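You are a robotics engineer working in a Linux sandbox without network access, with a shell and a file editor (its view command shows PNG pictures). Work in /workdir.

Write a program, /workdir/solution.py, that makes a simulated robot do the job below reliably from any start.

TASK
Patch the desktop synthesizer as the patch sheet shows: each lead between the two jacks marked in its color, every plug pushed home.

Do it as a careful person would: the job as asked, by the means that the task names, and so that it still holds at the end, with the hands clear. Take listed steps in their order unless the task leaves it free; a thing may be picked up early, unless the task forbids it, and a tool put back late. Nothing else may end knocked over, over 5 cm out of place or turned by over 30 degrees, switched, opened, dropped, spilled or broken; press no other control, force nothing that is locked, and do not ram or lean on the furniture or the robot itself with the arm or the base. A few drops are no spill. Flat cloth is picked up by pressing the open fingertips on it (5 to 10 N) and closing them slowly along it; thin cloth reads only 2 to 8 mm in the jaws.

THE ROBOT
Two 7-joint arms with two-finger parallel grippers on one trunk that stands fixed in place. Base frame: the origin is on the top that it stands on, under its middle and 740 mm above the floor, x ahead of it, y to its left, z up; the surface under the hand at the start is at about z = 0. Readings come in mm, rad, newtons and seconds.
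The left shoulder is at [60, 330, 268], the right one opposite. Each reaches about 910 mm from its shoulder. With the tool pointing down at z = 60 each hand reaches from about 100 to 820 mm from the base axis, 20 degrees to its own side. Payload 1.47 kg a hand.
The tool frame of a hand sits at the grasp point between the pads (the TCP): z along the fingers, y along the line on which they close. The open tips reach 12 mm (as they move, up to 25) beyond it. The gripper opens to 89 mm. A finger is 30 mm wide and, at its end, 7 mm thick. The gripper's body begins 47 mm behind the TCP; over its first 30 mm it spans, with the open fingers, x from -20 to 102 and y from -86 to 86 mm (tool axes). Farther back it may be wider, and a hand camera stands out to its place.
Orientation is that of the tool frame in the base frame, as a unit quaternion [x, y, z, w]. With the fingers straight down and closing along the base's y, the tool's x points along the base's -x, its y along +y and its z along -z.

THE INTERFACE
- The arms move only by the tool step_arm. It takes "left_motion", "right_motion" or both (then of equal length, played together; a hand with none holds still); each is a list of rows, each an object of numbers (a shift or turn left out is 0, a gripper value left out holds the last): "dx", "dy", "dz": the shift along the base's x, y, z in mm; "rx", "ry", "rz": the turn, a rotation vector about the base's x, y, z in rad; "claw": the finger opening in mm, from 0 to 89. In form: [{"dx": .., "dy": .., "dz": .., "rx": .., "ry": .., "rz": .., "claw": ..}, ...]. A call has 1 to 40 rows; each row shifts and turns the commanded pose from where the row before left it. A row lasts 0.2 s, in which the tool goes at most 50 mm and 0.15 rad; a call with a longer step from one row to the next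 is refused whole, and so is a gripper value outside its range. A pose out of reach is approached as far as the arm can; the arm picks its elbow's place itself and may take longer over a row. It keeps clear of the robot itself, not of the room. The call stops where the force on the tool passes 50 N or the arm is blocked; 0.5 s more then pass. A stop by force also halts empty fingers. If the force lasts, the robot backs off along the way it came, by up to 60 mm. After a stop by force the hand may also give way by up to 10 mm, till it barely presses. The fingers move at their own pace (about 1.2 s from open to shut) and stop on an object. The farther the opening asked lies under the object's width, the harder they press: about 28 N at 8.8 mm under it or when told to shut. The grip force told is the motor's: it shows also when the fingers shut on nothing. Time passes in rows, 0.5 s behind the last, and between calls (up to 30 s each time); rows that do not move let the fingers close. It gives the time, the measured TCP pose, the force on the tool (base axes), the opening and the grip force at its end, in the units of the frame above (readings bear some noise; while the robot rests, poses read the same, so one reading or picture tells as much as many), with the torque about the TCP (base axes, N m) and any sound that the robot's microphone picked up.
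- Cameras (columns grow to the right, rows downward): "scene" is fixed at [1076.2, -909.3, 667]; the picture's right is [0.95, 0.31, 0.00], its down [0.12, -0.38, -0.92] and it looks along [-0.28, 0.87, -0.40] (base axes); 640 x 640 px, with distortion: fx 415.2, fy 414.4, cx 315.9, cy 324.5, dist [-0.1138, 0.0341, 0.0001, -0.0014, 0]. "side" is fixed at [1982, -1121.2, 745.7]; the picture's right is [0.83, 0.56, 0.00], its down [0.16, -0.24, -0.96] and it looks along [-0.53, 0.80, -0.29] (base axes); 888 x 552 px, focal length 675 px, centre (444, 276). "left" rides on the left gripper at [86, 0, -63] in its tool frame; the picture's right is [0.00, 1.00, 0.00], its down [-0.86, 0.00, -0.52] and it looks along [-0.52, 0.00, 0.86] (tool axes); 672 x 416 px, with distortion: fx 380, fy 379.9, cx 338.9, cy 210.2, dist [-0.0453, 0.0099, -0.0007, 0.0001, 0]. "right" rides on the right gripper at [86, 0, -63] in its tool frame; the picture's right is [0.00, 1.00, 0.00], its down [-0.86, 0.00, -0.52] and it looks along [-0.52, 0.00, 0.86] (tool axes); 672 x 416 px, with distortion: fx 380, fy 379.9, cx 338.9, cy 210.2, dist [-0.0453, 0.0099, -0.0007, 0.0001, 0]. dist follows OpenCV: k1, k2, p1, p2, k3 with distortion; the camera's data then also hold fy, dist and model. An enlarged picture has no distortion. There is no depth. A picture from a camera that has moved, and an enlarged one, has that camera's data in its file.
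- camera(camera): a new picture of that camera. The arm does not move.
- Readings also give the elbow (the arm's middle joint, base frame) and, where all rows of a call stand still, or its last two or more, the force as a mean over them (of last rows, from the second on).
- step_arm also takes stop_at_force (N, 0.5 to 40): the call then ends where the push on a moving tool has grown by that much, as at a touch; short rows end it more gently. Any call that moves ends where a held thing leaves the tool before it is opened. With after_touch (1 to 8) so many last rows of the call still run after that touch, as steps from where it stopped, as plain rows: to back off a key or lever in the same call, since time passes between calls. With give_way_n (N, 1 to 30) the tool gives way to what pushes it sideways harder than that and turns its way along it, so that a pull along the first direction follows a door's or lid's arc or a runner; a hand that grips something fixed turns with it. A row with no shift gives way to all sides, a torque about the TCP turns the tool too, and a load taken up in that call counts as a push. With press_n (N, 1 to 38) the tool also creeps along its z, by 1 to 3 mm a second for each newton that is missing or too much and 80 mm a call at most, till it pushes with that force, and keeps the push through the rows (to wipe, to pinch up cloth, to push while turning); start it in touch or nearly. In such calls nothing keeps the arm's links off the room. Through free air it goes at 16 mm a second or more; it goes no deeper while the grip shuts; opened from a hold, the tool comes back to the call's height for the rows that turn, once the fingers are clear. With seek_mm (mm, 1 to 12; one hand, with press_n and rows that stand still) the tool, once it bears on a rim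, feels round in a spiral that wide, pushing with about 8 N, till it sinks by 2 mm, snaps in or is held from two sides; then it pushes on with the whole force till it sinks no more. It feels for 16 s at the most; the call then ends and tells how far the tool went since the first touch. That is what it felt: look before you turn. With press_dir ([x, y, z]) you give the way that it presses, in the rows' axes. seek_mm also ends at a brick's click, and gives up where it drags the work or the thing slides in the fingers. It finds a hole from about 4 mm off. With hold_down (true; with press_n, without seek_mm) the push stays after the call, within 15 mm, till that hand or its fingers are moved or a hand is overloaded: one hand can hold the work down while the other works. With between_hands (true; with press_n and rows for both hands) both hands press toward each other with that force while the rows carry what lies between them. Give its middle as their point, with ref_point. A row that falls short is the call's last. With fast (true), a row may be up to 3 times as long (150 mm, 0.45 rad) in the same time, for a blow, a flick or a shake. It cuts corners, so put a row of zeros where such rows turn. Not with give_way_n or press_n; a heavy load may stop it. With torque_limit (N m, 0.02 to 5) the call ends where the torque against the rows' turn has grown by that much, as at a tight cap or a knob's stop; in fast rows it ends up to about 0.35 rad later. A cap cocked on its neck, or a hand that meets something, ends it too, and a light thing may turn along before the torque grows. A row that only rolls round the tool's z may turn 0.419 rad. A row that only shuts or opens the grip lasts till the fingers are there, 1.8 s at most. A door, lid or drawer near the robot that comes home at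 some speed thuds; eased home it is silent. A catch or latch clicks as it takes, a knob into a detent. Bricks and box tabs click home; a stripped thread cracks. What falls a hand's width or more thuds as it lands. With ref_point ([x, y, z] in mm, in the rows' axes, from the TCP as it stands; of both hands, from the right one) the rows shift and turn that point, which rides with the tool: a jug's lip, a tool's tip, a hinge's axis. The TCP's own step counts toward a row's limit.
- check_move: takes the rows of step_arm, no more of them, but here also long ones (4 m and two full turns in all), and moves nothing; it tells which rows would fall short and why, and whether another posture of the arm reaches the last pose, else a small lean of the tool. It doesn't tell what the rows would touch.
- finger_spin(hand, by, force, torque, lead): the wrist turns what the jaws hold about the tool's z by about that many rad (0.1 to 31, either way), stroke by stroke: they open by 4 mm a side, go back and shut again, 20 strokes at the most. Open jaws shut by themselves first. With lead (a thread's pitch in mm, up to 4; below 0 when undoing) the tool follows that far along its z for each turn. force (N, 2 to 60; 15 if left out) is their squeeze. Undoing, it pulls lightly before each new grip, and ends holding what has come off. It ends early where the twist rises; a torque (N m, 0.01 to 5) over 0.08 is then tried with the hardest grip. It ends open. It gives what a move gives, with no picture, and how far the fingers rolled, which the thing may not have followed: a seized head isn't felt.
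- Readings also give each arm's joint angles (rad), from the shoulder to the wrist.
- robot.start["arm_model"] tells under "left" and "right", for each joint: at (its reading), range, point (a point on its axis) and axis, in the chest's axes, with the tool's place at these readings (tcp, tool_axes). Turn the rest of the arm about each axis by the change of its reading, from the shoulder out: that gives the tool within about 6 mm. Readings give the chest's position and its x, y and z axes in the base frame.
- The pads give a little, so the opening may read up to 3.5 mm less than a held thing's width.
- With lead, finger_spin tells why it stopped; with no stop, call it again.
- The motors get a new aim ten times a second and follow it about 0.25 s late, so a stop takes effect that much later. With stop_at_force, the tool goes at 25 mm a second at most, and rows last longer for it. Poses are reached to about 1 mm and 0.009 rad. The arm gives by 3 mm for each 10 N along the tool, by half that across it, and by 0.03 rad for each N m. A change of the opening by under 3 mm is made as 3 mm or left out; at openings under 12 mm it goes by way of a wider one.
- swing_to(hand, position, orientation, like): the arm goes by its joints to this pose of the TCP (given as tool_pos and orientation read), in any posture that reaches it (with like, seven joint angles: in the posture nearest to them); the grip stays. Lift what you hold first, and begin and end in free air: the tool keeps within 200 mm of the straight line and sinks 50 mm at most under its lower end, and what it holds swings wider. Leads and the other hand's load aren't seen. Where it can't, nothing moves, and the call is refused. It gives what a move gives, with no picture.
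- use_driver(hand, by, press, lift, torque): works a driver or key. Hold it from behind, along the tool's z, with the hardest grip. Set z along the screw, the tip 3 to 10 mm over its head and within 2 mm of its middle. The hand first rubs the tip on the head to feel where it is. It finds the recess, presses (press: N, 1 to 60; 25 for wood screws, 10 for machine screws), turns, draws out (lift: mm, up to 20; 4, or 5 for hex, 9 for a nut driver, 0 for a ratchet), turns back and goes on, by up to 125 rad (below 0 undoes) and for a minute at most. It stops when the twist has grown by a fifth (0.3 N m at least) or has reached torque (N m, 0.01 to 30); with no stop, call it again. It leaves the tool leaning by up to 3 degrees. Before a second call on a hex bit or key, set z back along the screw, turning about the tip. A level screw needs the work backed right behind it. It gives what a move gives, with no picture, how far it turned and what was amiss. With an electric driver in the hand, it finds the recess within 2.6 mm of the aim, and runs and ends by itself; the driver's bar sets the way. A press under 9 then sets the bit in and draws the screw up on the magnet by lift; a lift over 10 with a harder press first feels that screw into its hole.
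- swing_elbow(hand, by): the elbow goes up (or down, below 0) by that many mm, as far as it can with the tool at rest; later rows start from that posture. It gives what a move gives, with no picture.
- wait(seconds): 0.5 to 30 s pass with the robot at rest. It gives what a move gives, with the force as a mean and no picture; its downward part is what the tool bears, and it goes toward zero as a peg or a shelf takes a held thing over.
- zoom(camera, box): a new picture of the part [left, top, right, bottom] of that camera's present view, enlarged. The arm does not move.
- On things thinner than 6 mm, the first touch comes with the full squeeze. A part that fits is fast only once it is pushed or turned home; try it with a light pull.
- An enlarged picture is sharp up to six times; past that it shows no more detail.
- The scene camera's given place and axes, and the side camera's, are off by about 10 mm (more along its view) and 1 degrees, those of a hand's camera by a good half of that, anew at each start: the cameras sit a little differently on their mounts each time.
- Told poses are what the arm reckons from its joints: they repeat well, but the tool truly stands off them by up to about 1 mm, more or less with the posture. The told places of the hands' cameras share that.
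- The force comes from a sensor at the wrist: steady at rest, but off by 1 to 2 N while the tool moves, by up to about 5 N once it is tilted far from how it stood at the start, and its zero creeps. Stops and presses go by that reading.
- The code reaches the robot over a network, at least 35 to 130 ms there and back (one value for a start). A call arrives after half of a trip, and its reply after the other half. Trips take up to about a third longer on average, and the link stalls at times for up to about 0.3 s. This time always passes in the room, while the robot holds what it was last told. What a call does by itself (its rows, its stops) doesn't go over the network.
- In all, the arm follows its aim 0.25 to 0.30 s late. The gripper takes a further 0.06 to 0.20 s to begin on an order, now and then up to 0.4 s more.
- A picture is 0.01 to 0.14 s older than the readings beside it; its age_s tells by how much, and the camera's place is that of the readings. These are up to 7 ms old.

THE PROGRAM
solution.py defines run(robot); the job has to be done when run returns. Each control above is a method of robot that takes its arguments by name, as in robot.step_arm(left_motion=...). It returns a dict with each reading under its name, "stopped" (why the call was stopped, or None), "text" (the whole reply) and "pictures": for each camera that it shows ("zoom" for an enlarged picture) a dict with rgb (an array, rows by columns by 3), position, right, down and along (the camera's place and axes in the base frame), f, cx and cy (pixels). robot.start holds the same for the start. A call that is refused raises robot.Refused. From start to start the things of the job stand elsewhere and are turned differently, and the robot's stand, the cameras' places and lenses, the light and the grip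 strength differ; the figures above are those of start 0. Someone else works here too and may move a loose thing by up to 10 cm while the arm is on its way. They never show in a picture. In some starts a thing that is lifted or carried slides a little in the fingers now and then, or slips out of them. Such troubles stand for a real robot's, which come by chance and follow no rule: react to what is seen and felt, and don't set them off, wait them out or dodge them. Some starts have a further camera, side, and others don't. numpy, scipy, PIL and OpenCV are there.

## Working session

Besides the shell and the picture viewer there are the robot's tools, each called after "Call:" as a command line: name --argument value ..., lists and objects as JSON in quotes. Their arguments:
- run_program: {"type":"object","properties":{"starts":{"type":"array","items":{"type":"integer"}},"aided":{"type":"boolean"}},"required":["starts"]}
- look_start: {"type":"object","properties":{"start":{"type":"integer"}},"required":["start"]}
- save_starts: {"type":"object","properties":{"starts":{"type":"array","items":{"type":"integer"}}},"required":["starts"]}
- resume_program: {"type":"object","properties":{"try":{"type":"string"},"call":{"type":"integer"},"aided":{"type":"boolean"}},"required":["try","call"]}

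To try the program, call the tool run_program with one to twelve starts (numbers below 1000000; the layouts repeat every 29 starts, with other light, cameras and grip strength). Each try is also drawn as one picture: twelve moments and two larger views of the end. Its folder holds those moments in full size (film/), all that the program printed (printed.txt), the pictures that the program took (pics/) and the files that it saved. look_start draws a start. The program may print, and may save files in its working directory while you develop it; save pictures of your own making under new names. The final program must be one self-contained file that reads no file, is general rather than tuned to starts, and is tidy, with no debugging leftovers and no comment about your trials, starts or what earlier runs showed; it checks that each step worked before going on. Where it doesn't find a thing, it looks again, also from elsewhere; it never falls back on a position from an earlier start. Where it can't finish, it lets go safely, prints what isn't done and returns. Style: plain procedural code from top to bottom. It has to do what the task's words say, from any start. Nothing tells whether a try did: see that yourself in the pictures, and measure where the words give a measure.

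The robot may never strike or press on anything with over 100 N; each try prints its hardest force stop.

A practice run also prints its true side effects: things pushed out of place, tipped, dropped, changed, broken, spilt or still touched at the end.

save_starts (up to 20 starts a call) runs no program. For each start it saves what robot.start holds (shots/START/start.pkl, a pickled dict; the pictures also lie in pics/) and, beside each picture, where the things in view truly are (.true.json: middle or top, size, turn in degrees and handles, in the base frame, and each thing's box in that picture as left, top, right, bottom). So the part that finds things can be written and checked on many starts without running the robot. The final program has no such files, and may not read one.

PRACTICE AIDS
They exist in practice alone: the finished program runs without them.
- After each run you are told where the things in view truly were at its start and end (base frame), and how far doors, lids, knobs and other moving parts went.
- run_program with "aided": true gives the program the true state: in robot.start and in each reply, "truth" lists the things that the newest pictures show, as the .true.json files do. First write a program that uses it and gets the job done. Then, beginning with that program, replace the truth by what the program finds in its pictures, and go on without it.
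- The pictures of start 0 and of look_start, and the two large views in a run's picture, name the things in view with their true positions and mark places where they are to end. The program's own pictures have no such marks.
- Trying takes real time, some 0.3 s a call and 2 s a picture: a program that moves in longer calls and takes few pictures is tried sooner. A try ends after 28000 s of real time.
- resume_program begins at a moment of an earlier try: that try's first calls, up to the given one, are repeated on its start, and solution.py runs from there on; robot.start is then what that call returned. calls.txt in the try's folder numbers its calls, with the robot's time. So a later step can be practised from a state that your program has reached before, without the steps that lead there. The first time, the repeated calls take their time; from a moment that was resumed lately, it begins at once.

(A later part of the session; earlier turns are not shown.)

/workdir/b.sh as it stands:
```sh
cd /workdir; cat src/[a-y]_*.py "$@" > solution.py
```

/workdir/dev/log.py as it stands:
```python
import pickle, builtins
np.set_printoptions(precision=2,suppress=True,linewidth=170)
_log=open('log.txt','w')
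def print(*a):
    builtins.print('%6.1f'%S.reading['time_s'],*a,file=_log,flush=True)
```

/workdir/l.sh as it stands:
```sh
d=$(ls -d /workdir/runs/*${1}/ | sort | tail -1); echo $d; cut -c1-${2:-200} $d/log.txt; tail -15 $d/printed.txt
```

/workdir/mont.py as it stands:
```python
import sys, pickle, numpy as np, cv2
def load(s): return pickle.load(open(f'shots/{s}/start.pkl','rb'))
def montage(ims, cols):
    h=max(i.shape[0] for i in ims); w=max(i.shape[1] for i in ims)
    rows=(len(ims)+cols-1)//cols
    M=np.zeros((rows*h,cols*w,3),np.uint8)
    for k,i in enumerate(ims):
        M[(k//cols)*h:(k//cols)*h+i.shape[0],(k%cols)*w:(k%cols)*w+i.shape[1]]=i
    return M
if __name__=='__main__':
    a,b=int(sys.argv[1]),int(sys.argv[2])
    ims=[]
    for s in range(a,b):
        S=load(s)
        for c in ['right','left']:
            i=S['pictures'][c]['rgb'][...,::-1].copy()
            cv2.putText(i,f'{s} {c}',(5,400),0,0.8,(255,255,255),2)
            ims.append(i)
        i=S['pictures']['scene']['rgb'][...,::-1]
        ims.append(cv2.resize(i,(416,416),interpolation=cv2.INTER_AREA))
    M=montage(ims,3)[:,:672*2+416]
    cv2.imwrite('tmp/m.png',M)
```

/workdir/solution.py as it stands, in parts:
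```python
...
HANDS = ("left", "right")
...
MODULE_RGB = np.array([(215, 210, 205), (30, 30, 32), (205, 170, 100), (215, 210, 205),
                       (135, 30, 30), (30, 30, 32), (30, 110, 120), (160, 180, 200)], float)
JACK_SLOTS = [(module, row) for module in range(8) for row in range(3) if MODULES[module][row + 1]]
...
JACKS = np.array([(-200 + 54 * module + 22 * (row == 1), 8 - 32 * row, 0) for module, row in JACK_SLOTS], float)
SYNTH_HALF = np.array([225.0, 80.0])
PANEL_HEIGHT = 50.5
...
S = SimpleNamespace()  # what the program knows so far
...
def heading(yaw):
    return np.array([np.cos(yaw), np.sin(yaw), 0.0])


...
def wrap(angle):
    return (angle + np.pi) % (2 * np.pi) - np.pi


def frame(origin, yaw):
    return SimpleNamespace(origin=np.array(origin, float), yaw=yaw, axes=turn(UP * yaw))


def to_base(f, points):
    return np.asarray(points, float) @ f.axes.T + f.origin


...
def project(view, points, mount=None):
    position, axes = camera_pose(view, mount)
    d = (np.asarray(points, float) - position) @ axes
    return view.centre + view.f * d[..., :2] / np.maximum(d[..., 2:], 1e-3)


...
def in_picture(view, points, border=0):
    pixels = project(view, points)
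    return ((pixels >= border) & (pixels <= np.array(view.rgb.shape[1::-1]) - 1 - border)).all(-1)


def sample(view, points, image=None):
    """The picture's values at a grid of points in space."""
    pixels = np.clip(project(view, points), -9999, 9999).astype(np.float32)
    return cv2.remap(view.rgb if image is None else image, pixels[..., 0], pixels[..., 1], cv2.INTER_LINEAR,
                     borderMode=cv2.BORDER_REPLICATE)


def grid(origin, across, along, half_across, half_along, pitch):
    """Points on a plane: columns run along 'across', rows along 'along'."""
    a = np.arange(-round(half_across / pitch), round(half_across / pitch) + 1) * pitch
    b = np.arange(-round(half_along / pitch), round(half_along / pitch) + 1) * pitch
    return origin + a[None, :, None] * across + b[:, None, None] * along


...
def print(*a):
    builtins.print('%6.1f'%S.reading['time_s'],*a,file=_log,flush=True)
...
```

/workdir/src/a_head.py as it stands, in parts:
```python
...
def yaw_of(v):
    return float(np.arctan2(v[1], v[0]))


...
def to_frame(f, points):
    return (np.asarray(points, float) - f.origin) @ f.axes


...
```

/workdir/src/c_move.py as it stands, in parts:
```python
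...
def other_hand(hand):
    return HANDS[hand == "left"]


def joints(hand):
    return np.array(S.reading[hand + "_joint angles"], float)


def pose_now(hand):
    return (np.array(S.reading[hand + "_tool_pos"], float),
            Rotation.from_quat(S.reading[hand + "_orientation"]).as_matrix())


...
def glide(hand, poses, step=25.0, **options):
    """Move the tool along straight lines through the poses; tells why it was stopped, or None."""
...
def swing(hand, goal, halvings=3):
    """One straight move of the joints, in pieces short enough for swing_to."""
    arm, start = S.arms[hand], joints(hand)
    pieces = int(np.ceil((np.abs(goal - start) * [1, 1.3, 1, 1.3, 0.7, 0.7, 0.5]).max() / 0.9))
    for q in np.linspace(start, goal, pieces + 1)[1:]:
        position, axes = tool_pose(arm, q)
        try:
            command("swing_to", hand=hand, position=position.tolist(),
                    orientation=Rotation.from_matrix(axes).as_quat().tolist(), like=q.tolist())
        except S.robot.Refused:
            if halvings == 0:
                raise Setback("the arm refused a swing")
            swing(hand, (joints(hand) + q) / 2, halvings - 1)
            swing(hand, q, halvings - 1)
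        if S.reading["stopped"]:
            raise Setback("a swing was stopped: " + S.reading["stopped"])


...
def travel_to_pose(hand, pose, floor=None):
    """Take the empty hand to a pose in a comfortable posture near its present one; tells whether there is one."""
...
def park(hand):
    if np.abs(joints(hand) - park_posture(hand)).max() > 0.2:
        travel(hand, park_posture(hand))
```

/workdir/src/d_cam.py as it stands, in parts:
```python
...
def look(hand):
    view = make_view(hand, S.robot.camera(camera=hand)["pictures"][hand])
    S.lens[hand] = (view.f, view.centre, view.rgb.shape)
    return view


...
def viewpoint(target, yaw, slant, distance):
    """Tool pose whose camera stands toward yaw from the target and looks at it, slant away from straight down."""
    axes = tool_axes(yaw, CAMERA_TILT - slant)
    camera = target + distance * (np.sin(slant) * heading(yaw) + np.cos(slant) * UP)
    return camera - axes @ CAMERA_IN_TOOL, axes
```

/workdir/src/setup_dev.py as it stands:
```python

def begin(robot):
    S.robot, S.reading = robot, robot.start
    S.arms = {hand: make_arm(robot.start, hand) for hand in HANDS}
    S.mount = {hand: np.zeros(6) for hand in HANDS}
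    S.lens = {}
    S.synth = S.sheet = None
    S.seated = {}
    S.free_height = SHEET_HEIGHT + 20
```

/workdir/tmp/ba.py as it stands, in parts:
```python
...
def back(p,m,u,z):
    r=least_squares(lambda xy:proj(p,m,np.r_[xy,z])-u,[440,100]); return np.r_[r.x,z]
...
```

Call:
run_program --starts '[18]' --aided true

```text
start 18: the program ran to its end; ended at 47 s after 26 calls; force stops 0; side effects: none; picture: runs/014_start18/film.png
truly, at the start (base frame, mm): red mini lead middle [484.0, -297.0, 11.0]; red mini plug middle [638.0, -299.0, 14.0], turned -93.0 degrees; orange mini lead middle [483.0, -361.0, 11.0]; orange mini plug middle [637.0, -363.0, 14.0], turned -93.0 degrees; yellow mini lead middle [482.0, 331.0, 11.0]; yellow mini plug middle [635.0, 323.0, 14.0], turned -96.0 degrees; green mini lead middle [484.0, -329.0, 11.0]; green mini plug middle [637.0, -331.0, 14.0], turned -93.0 degrees; blue mini lead middle [485.0, 395.0, 11.0]; blue mini plug middle [638.0, 386.0, 14.0], turned -96.0 degrees; purple mini lead middle [485.0, -265.0, 11.0]; purple mini plug middle [638.0, -267.0, 14.0], turned -93.0 degrees; pink mini lead middle [483.0, 363.0, 11.0]; pink mini plug middle [637.0, 355.0, 14.0], turned -96.0 degrees; white mini lead middle [480.0, 299.0, 11.0]; white mini plug middle [633.0, 291.0, 14.0], turned -96.0 degrees
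truly, at the end (base frame, mm): red mini lead middle [484.0, -297.0, 11.0]; red mini plug middle [638.0, -299.0, 14.0], turned -93.0 degrees; orange mini lead middle [483.0, -361.0, 11.0]; orange mini plug middle [637.0, -363.0, 14.0], turned -93.0 degrees; yellow mini lead middle [482.0, 331.0, 11.0]; yellow mini plug middle [635.0, 323.0, 14.0], turned -96.0 degrees; green mini lead middle [484.0, -329.0, 11.0]; green mini plug middle [637.0, -331.0, 14.0], turned -93.0 degrees; blue mini lead middle [485.0, 395.0, 11.0]; blue mini plug middle [638.0, 386.0, 14.0], turned -96.0 degrees; purple mini lead middle [485.0, -265.0, 11.0]; purple mini plug middle [638.0, -267.0, 14.0], turned -93.0 degrees; pink mini lead middle [483.0, 363.0, 11.0]; pink mini plug middle [637.0, 355.0, 14.0], turned -96.0 degrees; white mini lead middle [480.0, 299.0, 11.0]; white mini plug middle [633.0, 291.0, 14.0], turned -96.0 degrees
```

```bash
cd /workdir; ./l.sh
```

```text
/workdir/runs/014_start18/
   2.4 2 [ 0.24 -0.47  0.21  1.88  0.    1.45 -1.13] -> [ 0.   -0.   -0.01  0.    0.    0.   -0.  ] 2.4 [400. 154. 461.] []
   7.2 2 [ 0.09 -1.01  0.16  2.01  0.03  1.6   0.22] -> [ 0.71  0.55 -0.17 -0.47  2.73 -3.25 -2.68] 4.8 [269. 247. 542.] []
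   8.9 back [ 0.7  -0.32  0.06  1.59  2.07 -0.91 -2.47] -> [ 0.02  0.   -0.01 -0.01  0.   -0.01 -0.  ] 1.7 [480. 219. 660.] []
  11.4 back [ 0.59 -0.19  0.12  1.65  1.37 -0.17 -2.47] -> [ 0.06 -0.   -0.05  0.   -0.02 -0.01  0.01] 2.5 [546.  43. 732.] []
  13.1 back [ 0.49 -0.06  0.19  1.7   0.67  0.57 -2.48] -> [ 0.06 -0.   -0.06  0.   -0.01 -0.    0.  ] 1.7 [ 517. -102.  541.] []
  15.5 back [ 0.39  0.07  0.26  1.76 -0.02  1.31 -2.48] -> [ 0.13  0.   -0.13 -0.    0.01  0.   -0.  ] 2.4 [462.  32. 296.] []
  17.1 4 [ 0.32 -0.2   0.23  1.82 -0.01  1.38 -1.81] -> [ 0.01 -0.   -0.01 -0.    0.    0.    0.  ] 1.6 [443.  94. 388.] []
  18.8 4 [ 0.24 -0.47  0.21  1.88  0.    1.45 -1.13] -> [ 0.01 -0.   -0.01  0.   -0.   -0.    0.  ] 1.7 [400. 154. 461.] []
  20.4 4 [ 0.17 -0.74  0.18  1.95  0.02  1.53 -0.46] -> [ 0.01  0.    0.   -0.   -0.    0.    0.  ] 1.6 [339. 207. 512.] []
  22.0 4 [ 0.09 -1.01  0.16  2.01  0.03  1.6   0.22] -> [-0. -0.  0. -0.  0.  0.  0.] 1.6 [269. 247. 542.] []
  23.7 back [ 0.16 -0.74  0.19  1.95  0.02  1.53 -0.46] -> [ 0.01  0.   -0.01 -0.   -0.    0.    0.  ] 1.7 [339. 206. 513.] []
  26.2 back [ 0.24 -0.47  0.21  1.88  0.    1.45 -1.13] -> [ 0.02  0.   -0.01 -0.   -0.01  0.01  0.01] 2.5 [400. 154. 461.] []
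  27.8 back [ 0.32 -0.2   0.23  1.82 -0.01  1.38 -1.81] -> [ 0.03  0.   -0.03 -0.   -0.    0.    0.01] 1.6 [443.  94. 388.] []
  29.4 back [ 0.39  0.07  0.26  1.76 -0.02  1.31 -2.48] -> [ 0.02 -0.   -0.02  0.    0.    0.   -0.01] 1.6 [462.  32. 296.] []
  30.6 8 [ 0.35 -0.06  0.25  1.79 -0.02  1.35 -2.15] -> [ 0.03 -0.   -0.03  0.    0.    0.   -0.  ] 1.2 [456.  63. 344.] []
  32.7 8 [ 0.32 -0.2   0.23  1.82 -0.01  1.38 -1.81] -> [ 0.03  0.   -0.03 -0.   -0.01  0.01  0.  ] 2.1 [443.  94. 388.] []
  34.1 8 [ 0.28 -0.33  0.22  1.85 -0.    1.42 -1.47] -> [ 0.02 -0.   -0.01  0.   -0.01 -0.    0.01] 1.4 [424. 125. 427.] []
  35.3 8 [ 0.24 -0.47  0.21  1.88  0.    1.45 -1.13] -> [-0.01 -0.    0.01  0.    0.01 -0.   -0.01] 1.2 [400. 154. 461.] []
  36.5 8 [ 0.2  -0.6   0.2   1.92  0.01  1.49 -0.79] -> [ 0.01  0.   -0.   -0.   -0.01  0.    0.01] 1.2 [371. 182. 489.] []
  37.8 8 [ 0.17 -0.74  0.18  1.95  0.02  1.53 -0.46] -> [ 0.01 -0.   -0.01  0.   -0.   -0.    0.  ] 1.3 [339. 207. 512.] []
  39.0 8 [ 0.13 -0.87  0.17  1.98  0.02  1.56 -0.12] -> [ 0. -0.  0.  0. -0. -0.  0.] 1.2 [305. 229. 530.] []
  40.2 8 [ 0.09 -1.01  0.16  2.01  0.03  1.6   0.22] -> [-0. -0. -0. -0.  0.  0. -0.] 1.2 [269. 247. 542.] []
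  41.8 back [ 0.16 -0.74  0.18  1.95  0.02  1.53 -0.46] -> [ 0.01  0.   -0.   -0.   -0.01  0.    0.  ] 1.6 [339. 207. 513.] []
  43.6 back [ 0.24 -0.47  0.21  1.88  0.01  1.46 -1.13] -> [ 0.01  0.   -0.01 -0.   -0.01  0.    0.01] 1.8 [400. 154. 461.] []
  45.2 back [ 0.32 -0.2   0.23  1.82 -0.01  1.38 -1.81] -> [ 0.02  0.   -0.02 -0.   -0.    0.    0.  ] 1.6 [443.  94. 388.] []
  46.8 back [ 0.39  0.07  0.26  1.76 -0.02  1.31 -2.48] -> [ 0.02  0.   -0.02 -0.01  0.    0.01  0.  ] 1.6 [462.  32. 296.] []
```

```bash
cd /workdir; python3 - <<'EOF'
s=open('src/c_move.py').read()
s=s.replace("(np.abs(goal - start) * [1, 1.3, 1, 1.3, 0.7, 0.7, 0.5]).max() / 0.9)","(np.abs(goal - start) / [0.35, 0.28, 0.4, 0.35, 0.5, 0.4, 0.7]).max())")
open('src/c_move.py','w').write(s)
import pickle,cv2,sys
sys.path.insert(0,'.')
from mont import montage
ims=[]
for s in (1,4,14,20):
    for v in pickle.load(open(f'runs/013_start{s}/survey.pkl','rb')): ims.append(v.rgb[...,::-1])
cv2.imwrite('tmp/m.png',montage(ims,2))
EOF
```

```text
(no output)
```

View /workdir/tmp/m.png

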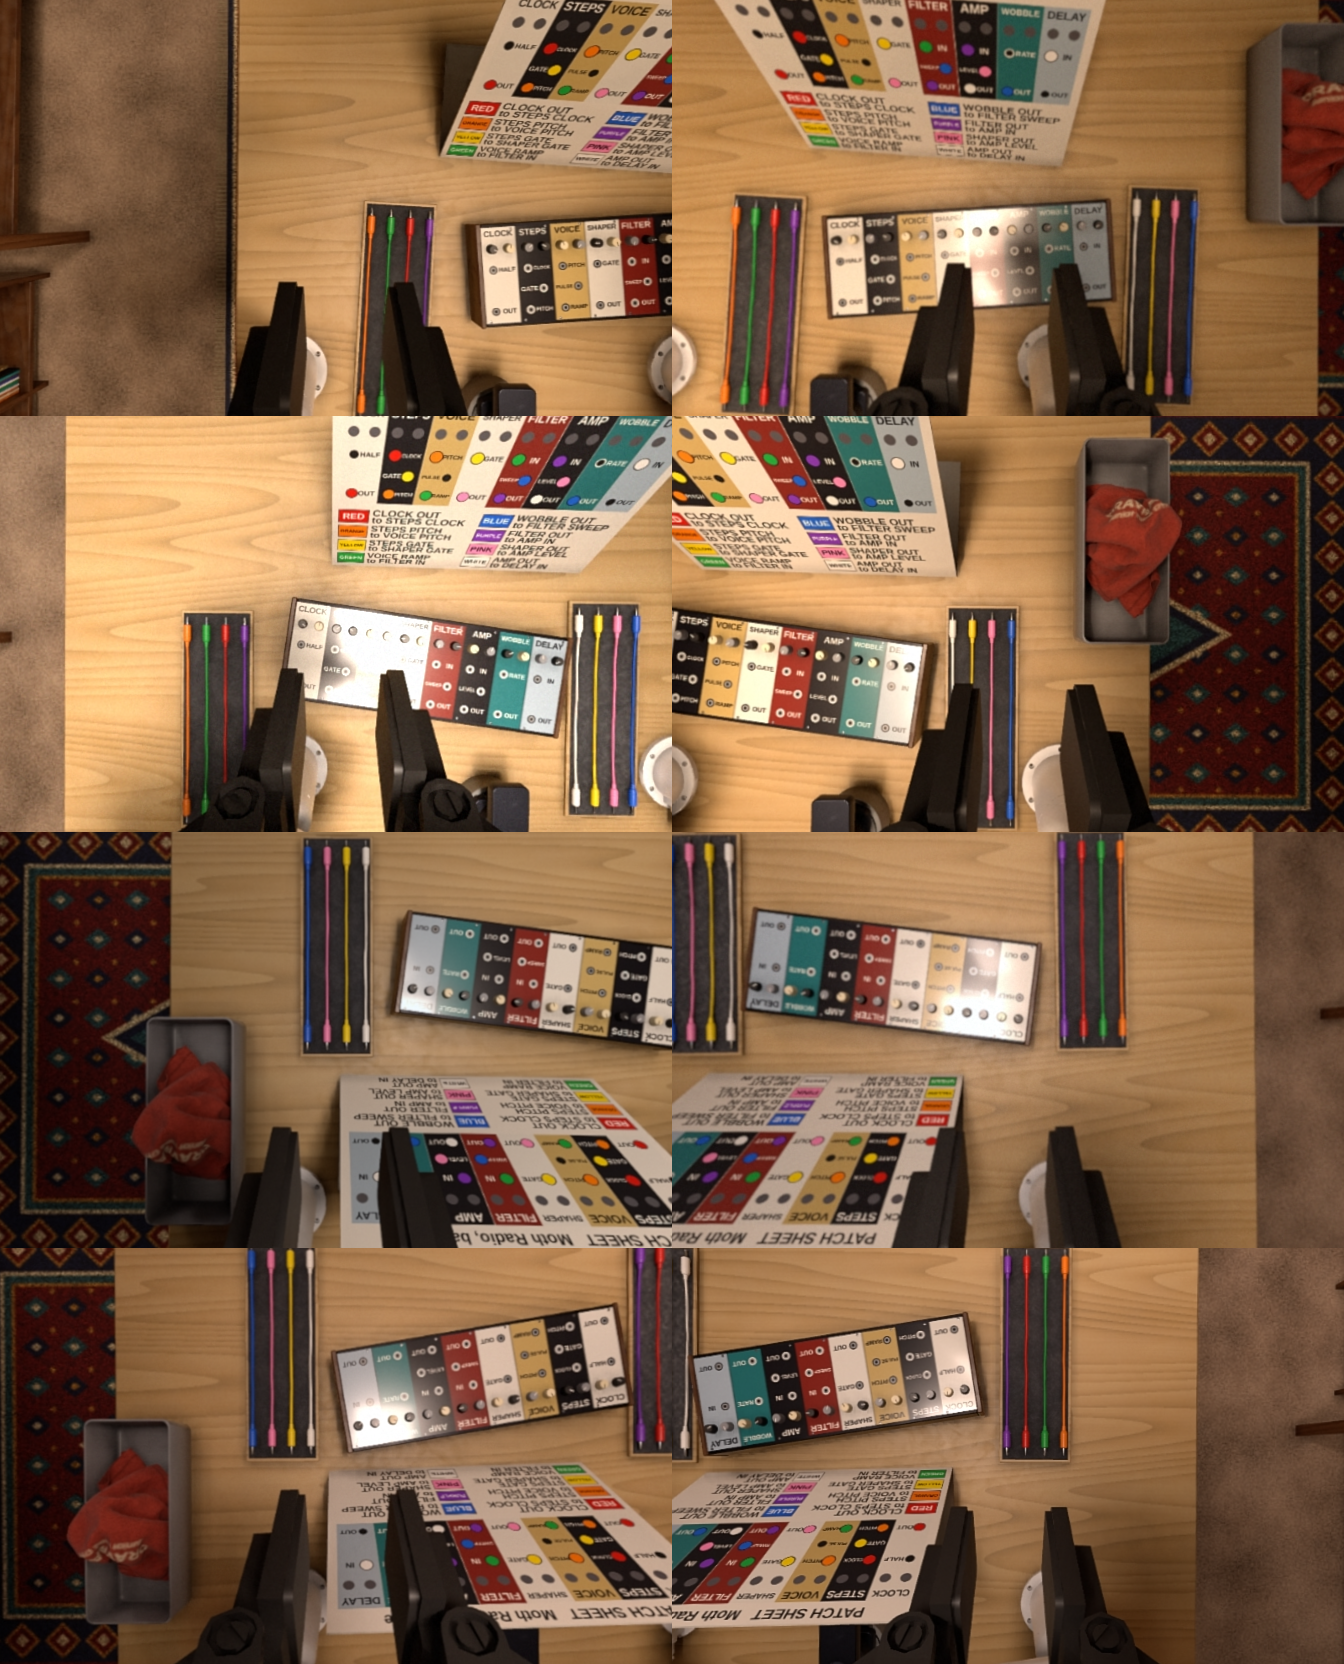

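```bash
cd /workdir; cat > src/e_synth.py <<'EOF'

# ---------------------------------------------------------------- finding the synthesizer

def panel_pattern(pitch):
    """The panel as seen from above, rows from its front to its back."""
    points = grid(np.zeros(3), heading(0), heading(np.pi / 2), SYNTH_HALF[0] + 6, SYNTH_HALF[1] + 6, pitch)
    u, v = points[..., 0], points[..., 1]
    pattern = MODULE_RGB[np.clip((u + 216) // 54, 0, 7).astype(int)]
    pattern[(np.abs(u) > 216) | (np.abs(v) > 72)] = (40, 28, 22)
    pattern[(np.abs(u) > SYNTH_HALF[0]) | (np.abs(v) > SYNTH_HALF[1] + 1)] = (185, 140, 90)
    return pattern.astype(np.float32)


def synth_guesses(views, centre, reach, yaws):
    """Places where the pictures look like the panel, the best first."""
    pitch, found = 4.0, []
    pattern = panel_pattern(pitch)
    blurred = [cv2.GaussianBlur(view.rgb, (0, 0), 1.0) for view in views]
    for yaw in yaws:
        points = grid(np.r_[centre[:2], PANEL_HEIGHT], heading(yaw), heading(yaw + np.pi / 2),
                      reach + SYNTH_HALF[0], reach + SYNTH_HALF[1], pitch)
        score = sum(np.maximum(0, cv2.matchTemplate(sample(view, points, image).astype(np.float32), pattern,
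                                                    cv2.TM_CCOEFF_NORMED)) ** 2
                    for view, image in zip(views, blurred))
        row, column = np.unravel_index(score.argmax(), score.shape)
        found.append((score.max(), frame(points[row + len(pattern) // 2, column + pattern.shape[1] // 2], yaw)))
    guesses = []
    for _, guess in sorted(found, key=lambda item: -item[0]):
        if all(abs(wrap(guess.yaw - g.yaw)) > 0.2 for g in guesses):
            guesses.append(guess)
    return guesses[:4]


def jack_pattern(jack, pitch, blur):
    """A jack from above: hole, nut and a printed ring that stands out from its module."""
    radius = np.linalg.norm(grid(np.zeros(3), heading(0), heading(np.pi / 2), 7.5, 7.5, pitch), axis=-1)
    light = MODULE_RGB[JACK_SLOTS[jack][0]].mean() > 128
    pattern = np.select([radius < 2, radius < 4.3, radius < 6.2], [0, 0.5, 0 if light else 1], 0.8 if light else 0.1)
    return cv2.GaussianBlur(pattern.astype(np.float32), (0, 0), blur / pitch)


def peak_of(score):
    """Row and column of the highest value, to a fraction of a cell; None at the border."""
    row, column = np.unravel_index(score.argmax(), score.shape)
    if not (0 < row < score.shape[0] - 1 and 0 < column < score.shape[1] - 1):
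        return None
    lines = score[row - 1:row + 2, column], score[row, column - 1:column + 2]
    return np.array([row, column]) + [0.5 * (a - c) / (a - 2 * b + c - 1e-9) for a, b, c in lines]


def spot_jacks(view, synth, reach):
    """Pixels of the jacks that show within reach of where they are expected, as (view, jack, pixel)."""
    grey = cv2.cvtColor(view.rgb, cv2.COLOR_RGB2GRAY).astype(np.float32)
    places, spots, pitch = to_base(synth, JACKS), [], 0.4
    for jack in np.flatnonzero(in_picture(view, places, 8)):
        if jack in S.seated:
            continue
        pixel_size = np.linalg.norm(places[jack] - view.told[0]) / view.f
        points = grid(places[jack], synth.axes[:, 0], synth.axes[:, 1], reach + 7.5, reach + 7.5, pitch)
        score = cv2.matchTemplate(sample(view, points, grey), jack_pattern(jack, pitch, 0.3 + 0.6 * pixel_size),
                                  cv2.TM_CCOEFF_NORMED)
        peak = peak_of(score)
        if peak is not None and score.max() > 0.68:
            offset = (peak[::-1] - (len(score) - 1) / 2) * pitch
            spots.append((view, jack, project(view, places[jack] + synth.axes[:, :2] @ offset)))
    return spots


def spot_errors(spots, synth, mounts):
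    """How far each spotted jack lies from its expected pixel, in mm at the jack."""
    errors = []
    for view, jack, pixel in spots:
        place = to_base(synth, JACKS[jack])
        size = np.linalg.norm(place - view.told[0]) / view.f
        errors.append((project(view, place, mounts[view.hand]) - pixel) * size)
    return np.array(errors).reshape(-1, 2)


def fit_synth(views, guess, reaches=(14, 5)):
    """The synthesizer's place that fits the jacks in the pictures, and the jacks that agree with it."""
    synth, spots = guess, []
    for reach in reaches:
        spots = [spot for view in views for spot in spot_jacks(view, synth, reach)]
        if len(spots) < 3:
            return guess, []

        def moved(x, synth=synth):
            return frame(synth.origin + [x[0], x[1], 0], synth.yaw + x[2] / 200)

        fit = least_squares(lambda x: spot_errors(spots, moved(x), S.mount).ravel(), np.zeros(3), loss="soft_l1")
        synth = moved(fit.x)
    return synth, [s for s, e in zip(spots, spot_errors(spots, synth, S.mount)) if np.linalg.norm(e) < 2.5]


def find_synth(views, centre=(330, 0), reach=300, yaws=np.radians(np.arange(0, 360, 4))):
    """The synthesizer's place and the jacks seen on it, from the picture that shows it best."""
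    fits = [fit_synth([view], guess, (20, 6)) for guess in synth_guesses(views, centre, reach, yaws) for view in views]
    return max(fits, key=lambda fit: len(fit[1]))


def calibrate(views):
    """Fit the cameras' mounts and the synthesizer's place to the jacks seen from several sides."""
    spots = [spot for view in views for spot in fit_synth([view], S.synth, (22, 5))[1]]
    if min(len({id(s[0]) for s in spots if s[0].hand == hand}) for hand in HANDS) < 3:
        return False
    first = S.synth

    def unpack(x):
        scale = [1, 1, 1, 0.002, 0.002, 0.002]
        return frame(first.origin + x[:3], first.yaw + x[3] / 200), dict(left=x[4:10] * scale, right=x[10:] * scale)

    def misfit(x):
        return np.r_[spot_errors(spots, *unpack(x)).ravel(), x[4:] / 40]

    fit = least_squares(misfit, np.zeros(16), loss="soft_l1", f_scale=0.4)
    S.synth, S.mount = unpack(fit.x)
    return np.median(np.abs(fit.fun)) < 0.6

EOF
./b.sh src/setup_dev.py; cat > tmp/t3.py <<'EOF'
import sys; sys.path.insert(0,'/workdir')
import pickle,time,glob,numpy as np
import solution as m
np.set_printoptions(precision=2,suppress=True,linewidth=150)
class R: pass
for d in sorted(glob.glob('/workdir/runs/013_*')):
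    s=int(d.split('start')[1]); r=R(); r.start=pickle.load(open(f'/workdir/shots/{s}/start.pkl','rb')); m.begin(r)
    V=pickle.load(open(d+'/survey.pkl','rb')); t=time.time()
    G=m.synth_guesses(V,(330,0),300,np.radians(np.arange(0,360,4)))
    t1=time.time()-t
    f,sp=m.find_synth(V)
    print(s,G[0].origin,np.degrees(G[0].yaw).round(),[[len(m.fit_synth([v],g,(20,6))[1]) for v in V] for g in G],f.origin,np.degrees(f.yaw).round(1),'%.1f %.1f'%(t1,time.time()-t))
EOF
python3 tmp/t3.py
```

```text
1 [ 216.63 -192.07   50.5 ] 272.0 [[13, 6], [0, 0], [2, 4], [0, 4]] [ 219.39 -190.34   50.5 ] 273.5 1.7 4.2
12 [240.58 105.93  50.5 ] 264.0 [[18, 14], [18, 14], [0, 14], [0, 0]] [239.41 112.79  50.5 ] 265.7 1.6 4.2
14 [403.29 -68.03  50.5 ] 84.0 [[18, 18], [14, 18], [2, 7], [3, 2]] [404.97 -67.79  50.5 ] 82.3 1.7 4.1
17 [426.74 -74.52  50.5 ] 84.0 [[17, 20], [0, 0], [17, 3], [2, 0]] [423.87 -72.76  50.5 ] 83.6 1.5 3.9
18 [405.53  14.65  50.5 ] 92.0 [[8, 19], [0, 0], [2, 1], [0, 0]] [406.76  14.47  50.5 ] 90.8 1.6 4.2
2 [405.57 -68.48  50.5 ] 96.0 [[17, 10], [17, 1], [17, 1], [0, 0]] [406.72 -66.92  50.5 ] 96.3 1.8 4.4
20 [423.15  24.55  50.5 ] 100.0 [[19, 8], [18, 3], [19, 4], [0, 0]] [436.59  28.    50.5 ] 99.5 1.4 3.8
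25 [233.13  91.44  50.5 ] 268.0 [[14, 13], [0, 13], [0, 13], [3, 2]] [244.87 106.98  50.5 ] 267.8 1.7 4.4
27 [ 243.78 -167.11   50.5 ] 272.0 [[15, 16], [0, 0], [0, 0], [3, 3]] [ 244.44 -159.89   50.5 ] 271.9 1.6 4.1
3 [ 256.18 -165.52   50.5 ] 268.0 [[15, 16], [0, 0], [0, 0], [0, 0]] [ 251.06 -164.     50.5 ] 267.8 1.5 3.6
4 [240.31 113.3   50.5 ] 260.0 [[8, 16], [0, 0], [0, 0], [0, 0]] [234.5 115.4  50.5] 261.6 1.6 4.1
9 [ 251.64 -162.83   50.5 ] 272.0 [[10, 16], [0, 0], [0, 0], [0, 2]] [ 246.96 -171.78   50.5 ] 272.3 1.5 3.9
```

```bash
cd /workdir; cat > dev/t_cal.py <<'EOF'
def run(robot):
    begin(robot)
    for hand in HANDS:
        p,R=pose_now(hand)
        if p[2]<330: glide(hand,[(np.r_[p[:2],335],R)])
    for hand in sorted(HANDS,key=lambda h:abs(pose_now(h)[0][1])):
        side=1 if hand=='left' else -1
        ok=travel_to_pose(hand,viewpoint(np.array([320,side*200,0]),0,0,650))
    views=[look(hand) for hand in HANDS]
    pickle.dump(views,open('survey.pkl','wb'))
    S.synth,sp=find_synth(views); print(S.synth.origin,S.synth.yaw,len(sp))
    cal=[]; sheet=[]
    for hand in HANDS:
        park(other_hand(hand))
        base=S.arms[hand].points[0]
        target=to_base(S.synth,[np.clip(to_frame(S.synth,[400,base[1]/3,0])[0],-100,100),-24,0])
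        out=yaw_of(target-base)
        for yaw,slant,dist in ((-1.4,.5,380),(-.5,.6,400),(.4,.25,360),(1.4,.5,380)):
            ok=travel_to_pose(hand,viewpoint(target,out+yaw,slant,dist)); print(hand,ok,joints(hand))
            if ok: cal.append(look(hand))
        t=to_base(S.synth,[0,220,80])
        for dy in (-.4,.4):
            ok=travel_to_pose(hand,viewpoint(t,S.synth.yaw-np.pi/2+dy,.65,400)); print(hand,'sheet',ok,joints(hand))
            if ok: sheet.append(look(hand))
    print(calibrate(cal+views),S.synth.origin,np.degrees(S.synth.yaw),S.mount)
    pickle.dump((cal,sheet,S.synth,S.mount),open('cal.pkl','wb'))
EOF
./b.sh src/setup_dev.py dev/log.py dev/t_cal.py
```

```text
(no output)
```

Call:
run_program --starts '[0,1,4,14]' --aided true

```text
start 0: the program ran to its end; ended at 77 s after 67 calls; force stops 0; side effects: patch sheet is still touched; picture: runs/015_start0/film.png
truly, at the start (base frame, mm): red mini lead middle [489.0, -176.0, 11.0]; red mini plug middle [643.0, -178.0, 14.0], turned -93.0 degrees; red mini plug middle [336.0, -174.0, 14.0], turned 87.0 degrees; orange mini lead middle [488.0, -240.0, 11.0]; orange mini plug middle [642.0, -242.0, 14.0], turned -93.0 degrees; orange mini plug middle [335.0, -238.0, 14.0], turned 87.0 degrees; yellow mini lead middle [481.0, 430.0, 11.0]; yellow mini plug middle [635.0, 426.0, 14.0], turned -94.0 degrees; yellow mini plug middle [328.0, 434.0, 14.0], turned 86.0 degrees; green mini lead middle [489.0, -208.0, 11.0]; green mini plug middle [642.0, -210.0, 14.0], turned -93.0 degrees; green mini plug middle [335.0, -206.0, 14.0], turned 87.0 degrees; blue mini lead middle [483.0, 494.0, 11.0]; blue mini plug middle [636.0, 490.0, 14.0], turned -94.0 degrees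; purple mini lead middle [490.0, -144.0, 11.0]; purple mini plug middle [643.0, -146.0, 14.0], turned -93.0 degrees
truly, at the end (base frame, mm): red mini lead middle [489.0, -176.0, 11.0]; red mini plug middle [643.0, -178.0, 14.0], turned -93.0 degrees; red mini plug middle [336.0, -174.0, 14.0], turned 87.0 degrees; orange mini lead middle [488.0, -240.0, 11.0]; orange mini plug middle [642.0, -242.0, 14.0], turned -93.0 degrees; orange mini plug middle [335.0, -238.0, 14.0], turned 87.0 degrees; yellow mini lead middle [481.0, 430.0, 11.0]; yellow mini plug middle [635.0, 426.0, 14.0], turned -94.0 degrees; green mini lead middle [489.0, -208.0, 11.0]; green mini plug middle [642.0, -210.0, 14.0], turned -93.0 degrees; green mini plug middle [335.0, -206.0, 14.0], turned 87.0 degrees; blue mini lead middle [483.0, 494.0, 11.0]; blue mini plug middle [636.0, 490.0, 14.0], turned -94.0 degrees; purple mini lead middle [490.0, -144.0, 11.0]; purple mini plug middle [643.0, -146.0, 14.0], turned -93.0 degrees; purple mini plug middle [336.0, -142.0, 14.0], turned 87.0 degrees

start 1: the program ran to its end; ended at 75 s after 63 calls; force stops 0; side effects: none; picture: runs/015_start1/film.png
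truly, at the start (base frame, mm): red mini lead middle [151.0, 140.0, 11.0]; red mini plug middle [-2.0, 148.0, 14.0], turned 84.0 degrees; red mini plug middle [304.0, 131.0, 14.0], turned -96.0 degrees; orange mini lead middle [155.0, 203.0, 11.0]; orange mini plug middle [1.0, 212.0, 14.0], turned 84.0 degrees; orange mini plug middle [308.0, 195.0, 14.0], turned -96.0 degrees; yellow mini lead middle [169.0, -490.0, 11.0]; yellow mini plug middle [15.0, -485.0, 14.0], turned 86.0 degrees; yellow mini plug middle [322.0, -495.0, 14.0], turned -94.0 degrees; green mini lead middle [153.0, 172.0, 11.0]; green mini plug middle [0.0, 180.0, 14.0], turned 84.0 degrees; green mini plug middle [306.0, 163.0, 14.0], turned -96.0 degrees; blue mini lead middle [167.0, -554.0, 11.0]; blue mini plug middle [13.0, -549.0, 14.0], turned 86.0 degrees; blue mini plug middle [320.0, -559.0, 14.0], turned -94.0 degrees; purple mini lead middle [149.0, 108.0, 11.0]
truly, at the end (base frame, mm): red mini lead middle [151.0, 140.0, 11.0]; red mini plug middle [-2.0, 148.0, 14.0], turned 84.0 degrees; red mini plug middle [304.0, 131.0, 14.0], turned -96.0 degrees; orange mini lead middle [155.0, 203.0, 11.0]; orange mini plug middle [1.0, 212.0, 14.0], turned 84.0 degrees; orange mini plug middle [308.0, 195.0, 14.0], turned -96.0 degrees; yellow mini lead middle [169.0, -490.0, 11.0]; yellow mini plug middle [15.0, -485.0, 14.0], turned 86.0 degrees; yellow mini plug middle [322.0, -495.0, 14.0], turned -94.0 degrees; green mini lead middle [153.0, 172.0, 11.0]; green mini plug middle [0.0, 180.0, 14.0], turned 84.0 degrees; green mini plug middle [306.0, 163.0, 14.0], turned -96.0 degrees; blue mini lead middle [167.0, -554.0, 11.0]; blue mini plug middle [13.0, -549.0, 14.0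], turned 86.0 degrees; blue mini plug middle [320.0, -559.0, 14.0], turned -94.0 degrees; purple mini lead middle [149.0, 108.0, 11.0]

start 4: the program ran to its end; ended at 79 s after 68 calls; force stops 0; side effects: none; picture: runs/015_start4/film.png
truly, at the start (base frame, mm): red mini lead middle [142.0, 440.0, 11.0]; red mini plug middle [-12.0, 439.0, 14.0], turned 88.0 degrees; red mini plug middle [295.0, 440.0, 14.0], turned -93.0 degrees; orange mini lead middle [142.0, 504.0, 11.0]; orange mini plug middle [-12.0, 503.0, 14.0], turned 88.0 degrees; orange mini plug middle [295.0, 504.0, 14.0], turned -92.0 degrees; yellow mini lead middle [165.0, -184.0, 11.0]; yellow mini plug middle [11.0, -184.0, 14.0], turned 88.0 degrees; yellow mini plug middle [318.0, -184.0, 14.0], turned -92.0 degrees; green mini lead middle [142.0, 472.0, 11.0]; green mini plug middle [-12.0, 471.0, 14.0], turned 88.0 degrees; green mini plug middle [295.0, 472.0, 14.0], turned -92.0 degrees; blue mini lead middle [165.0, -248.0, 11.0]; blue mini plug middle [11.0, -248.0, 14.0], turned 88.0 degrees; blue mini plug middle [318.0, -248.0, 14.0], turned -92.0 degrees; purple mini lead middle [142.0, 408.0, 11.0]
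truly, at the end (base frame, mm): red mini lead middle [142.0, 440.0, 11.0]; red mini plug middle [-12.0, 439.0, 14.0], turned 88.0 degrees; red mini plug middle [295.0, 440.0, 14.0], turned -93.0 degrees; orange mini lead middle [142.0, 504.0, 11.0]; orange mini plug middle [-12.0, 503.0, 14.0], turned 88.0 degrees; orange mini plug middle [295.0, 504.0, 14.0], turned -92.0 degrees; yellow mini lead middle [165.0, -184.0, 11.0]; yellow mini plug middle [11.0, -184.0, 14.0], turned 88.0 degrees; yellow mini plug middle [318.0, -184.0, 14.0], turned -92.0 degrees; green mini lead middle [142.0, 472.0, 11.0]; green mini plug middle [-12.0, 471.0, 14.0], turned 88.0 degrees; green mini plug middle [295.0, 472.0, 14.0], turned -92.0 degrees; blue mini lead middle [165.0, -248.0, 11.0]; blue mini plug middle [11.0, -248.0, 14.0], turned 88.0 degrees; blue mini plug middle [318.0, -248.0, 14.0], turned -92.0 degrees; purple mini lead middle [142.0, 408.0, 11.0]

start 14: the program ran to its end; ended at 77 s after 67 calls; force stops 0; side effects: patch sheet is still touched; picture: runs/015_start14/film.png
truly, at the start (base frame, mm): red mini lead middle [487.0, -375.0, 11.0]; red mini plug middle [640.0, -375.0, 14.0], turned -92.0 degrees; red mini plug middle [333.0, -376.0, 14.0], turned 88.0 degrees; orange mini lead middle [487.0, -439.0, 11.0]; orange mini plug middle [640.0, -439.0, 14.0], turned -92.0 degrees; orange mini plug middle [333.0, -440.0, 14.0], turned 88.0 degrees; yellow mini lead middle [485.0, 234.0, 11.0]; yellow mini plug middle [638.0, 234.0, 14.0], turned -92.0 degrees; yellow mini plug middle [332.0, 234.0, 14.0], turned 88.0 degrees; green mini lead middle [487.0, -407.0, 11.0]; green mini plug middle [640.0, -407.0, 14.0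], turned -92.0 degrees; green mini plug middle [333.0, -408.0, 14.0], turned 88.0 degrees; blue mini lead middle [485.0, 298.0, 11.0]; blue mini plug middle [638.0, 298.0, 14.0], turned -92.0 degrees; blue mini plug middle [332.0, 298.0, 14.0], turned 88.0 degrees; purple mini lead middle [486.0, -343.0, 11.0]
truly, at the end (base frame, mm): red mini lead middle [487.0, -375.0, 11.0]; red mini plug middle [640.0, -375.0, 14.0], turned -92.0 degrees; red mini plug middle [333.0, -376.0, 14.0], turned 88.0 degrees; orange mini lead middle [487.0, -439.0, 11.0]; orange mini plug middle [640.0, -439.0, 14.0], turned -92.0 degrees; orange mini plug middle [333.0, -440.0, 14.0], turned 88.0 degrees; yellow mini lead middle [486.0, 234.0, 11.0]; yellow mini plug middle [639.0, 234.0, 14.0], turned -90.0 degrees; green mini lead middle [487.0, -407.0, 11.0]; green mini plug middle [640.0, -407.0, 14.0], turned -92.0 degrees; green mini plug middle [333.0, -408.0, 14.0], turned 88.0 degrees; blue mini lead middle [486.0, 298.0, 11.0]; blue mini plug middle [639.0, 298.0, 14.0], turned -90.0 degrees; purple mini lead middle [486.0, -343.0, 11.0]; purple mini plug middle [640.0, -343.0, 14.0], turned -92.0 degrees; purple mini plug middle [333.0, -344.0, 14.0], turned 88.0 degrees
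```

```bash
cd /workdir; for s in 0 1 4 14; do ./l.sh start$s 330| grep -v '^ *[0-9.]* \(left\|right\) True'; done; python3 - <<'EOF'
import pickle,cv2,sys
sys.path.insert(0,'.')
from mont import montage
ims=[]
for s in (0,1):
    c,sh,_,_=pickle.load(open(f'runs/015_start{s}/cal.pkl','rb'))
    for v in c[2:6]+sh: ims.append(cv2.resize(v.rgb[...,::-1],None,fx=.55,fy=.55,interpolation=cv2.INTER_AREA))
cv2.imwrite('tmp/m.png',montage(ims,4))
EOF
```

```text
/workdir/runs/015_start0/
  14.8 [404.27 108.81  50.5 ] 1.5408719143332075 20
  40.7 left sheet True [ 0.65 -0.22  0.12  1.77  0.06  1.69  0.34]
  42.3 left sheet True [ 0.41 -0.48  0.05  2.    0.11  1.69  0.83]
  73.9 right sheet True [ 0.69 -0.01  0.23  1.57  0.1   1.6   1.35]
  77.3 right sheet True [0.98 0.53 0.13 0.83 0.   1.87 0.73]
  77.3 True [406.59 112.96  48.13] 89.03567106142435 {'left': array([-5.81, -2.39, 13.99, -0.  , -0.01, -0.01]), 'right': array([-4.36, -4.26,  4.66,  0.  ,  0.  , -0.01])}
/workdir/runs/015_start1/
  16.8 [ 237.04 -183.47   50.5 ] 4.770607674745812 18
  30.1 left False [ 0.87 -0.06  0.53  1.85  0.07  1.33 -1.24]
  47.7 left sheet True [ 0.54  0.11  0.61  1.47 -0.14  1.51 -2.34]
  47.7 left sheet False [ 0.54  0.11  0.61  1.47 -0.14  1.51 -2.34]
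  71.7 right sheet True [ 0.98 -0.52 -0.15  2.05 -0.18  1.57 -1.96]
  74.8 right sheet True [ 1.52 -1.02 -0.55  2.15 -0.55  1.81 -2.58]
  74.8 True [ 234.97 -190.33   50.34] 273.7218657108614 {'left': array([-2.22, -3.24,  2.5 ,  0.02,  0.01, -0.01]), 'right': array([-1.71,  1.14, -1.25, -0.  ,  0.01, -0.01])}
/workdir/runs/015_start4/
  12.9 [233.85 115.15  50.5 ] 4.566766876143111 16
  38.7 left sheet True [-0.56 -0.89  0.61  2.09  0.53  1.72  2.58]
  49.6 left sheet True [ 0.67 -0.36  0.19  1.93 -0.02  1.52 -2.04]
  76.7 right sheet True [ 1.13  0.36 -0.01  1.09 -0.1   1.7  -1.48]
  79.3 right sheet True [ 1.15 -0.15 -0.11  1.74 -0.1   1.47 -2.35]
  79.3 True [236.46 112.42  49.9 ] 262.14301435471384 {'left': array([-1.95,  2.78, -8.32, -0.01,  0.01, -0.01]), 'right': array([-3.69,  1.27,  7.14,  0.01,  0.  , -0.01])}
/workdir/runs/015_start14/
  15.7 [405.41 -68.29  50.5 ] 1.4362874506893097 20
  44.1 left sheet True [ 0.86  0.27  0.21  1.2  -0.    1.77  0.53]
  47.3 left sheet True [ 0.73 -0.11  0.09  1.67  0.1   1.63  1.09]
  74.3 right sheet True [ 0.32 -0.44  0.22  1.96  0.18  1.66  1.06]
  76.8 right sheet True [ 0.48 -0.07  0.35  1.62  0.08  1.68  0.56]
  76.8 True [421.17 -72.68  49.56] 82.43932916460028 {'left': array([-0.71, -7.77,  4.65,  0.01,  0.01, -0.  ]), 'right': array([ 1.7 , -8.86,  1.4 , -0.  ,  0.  ,  0.01])}
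```

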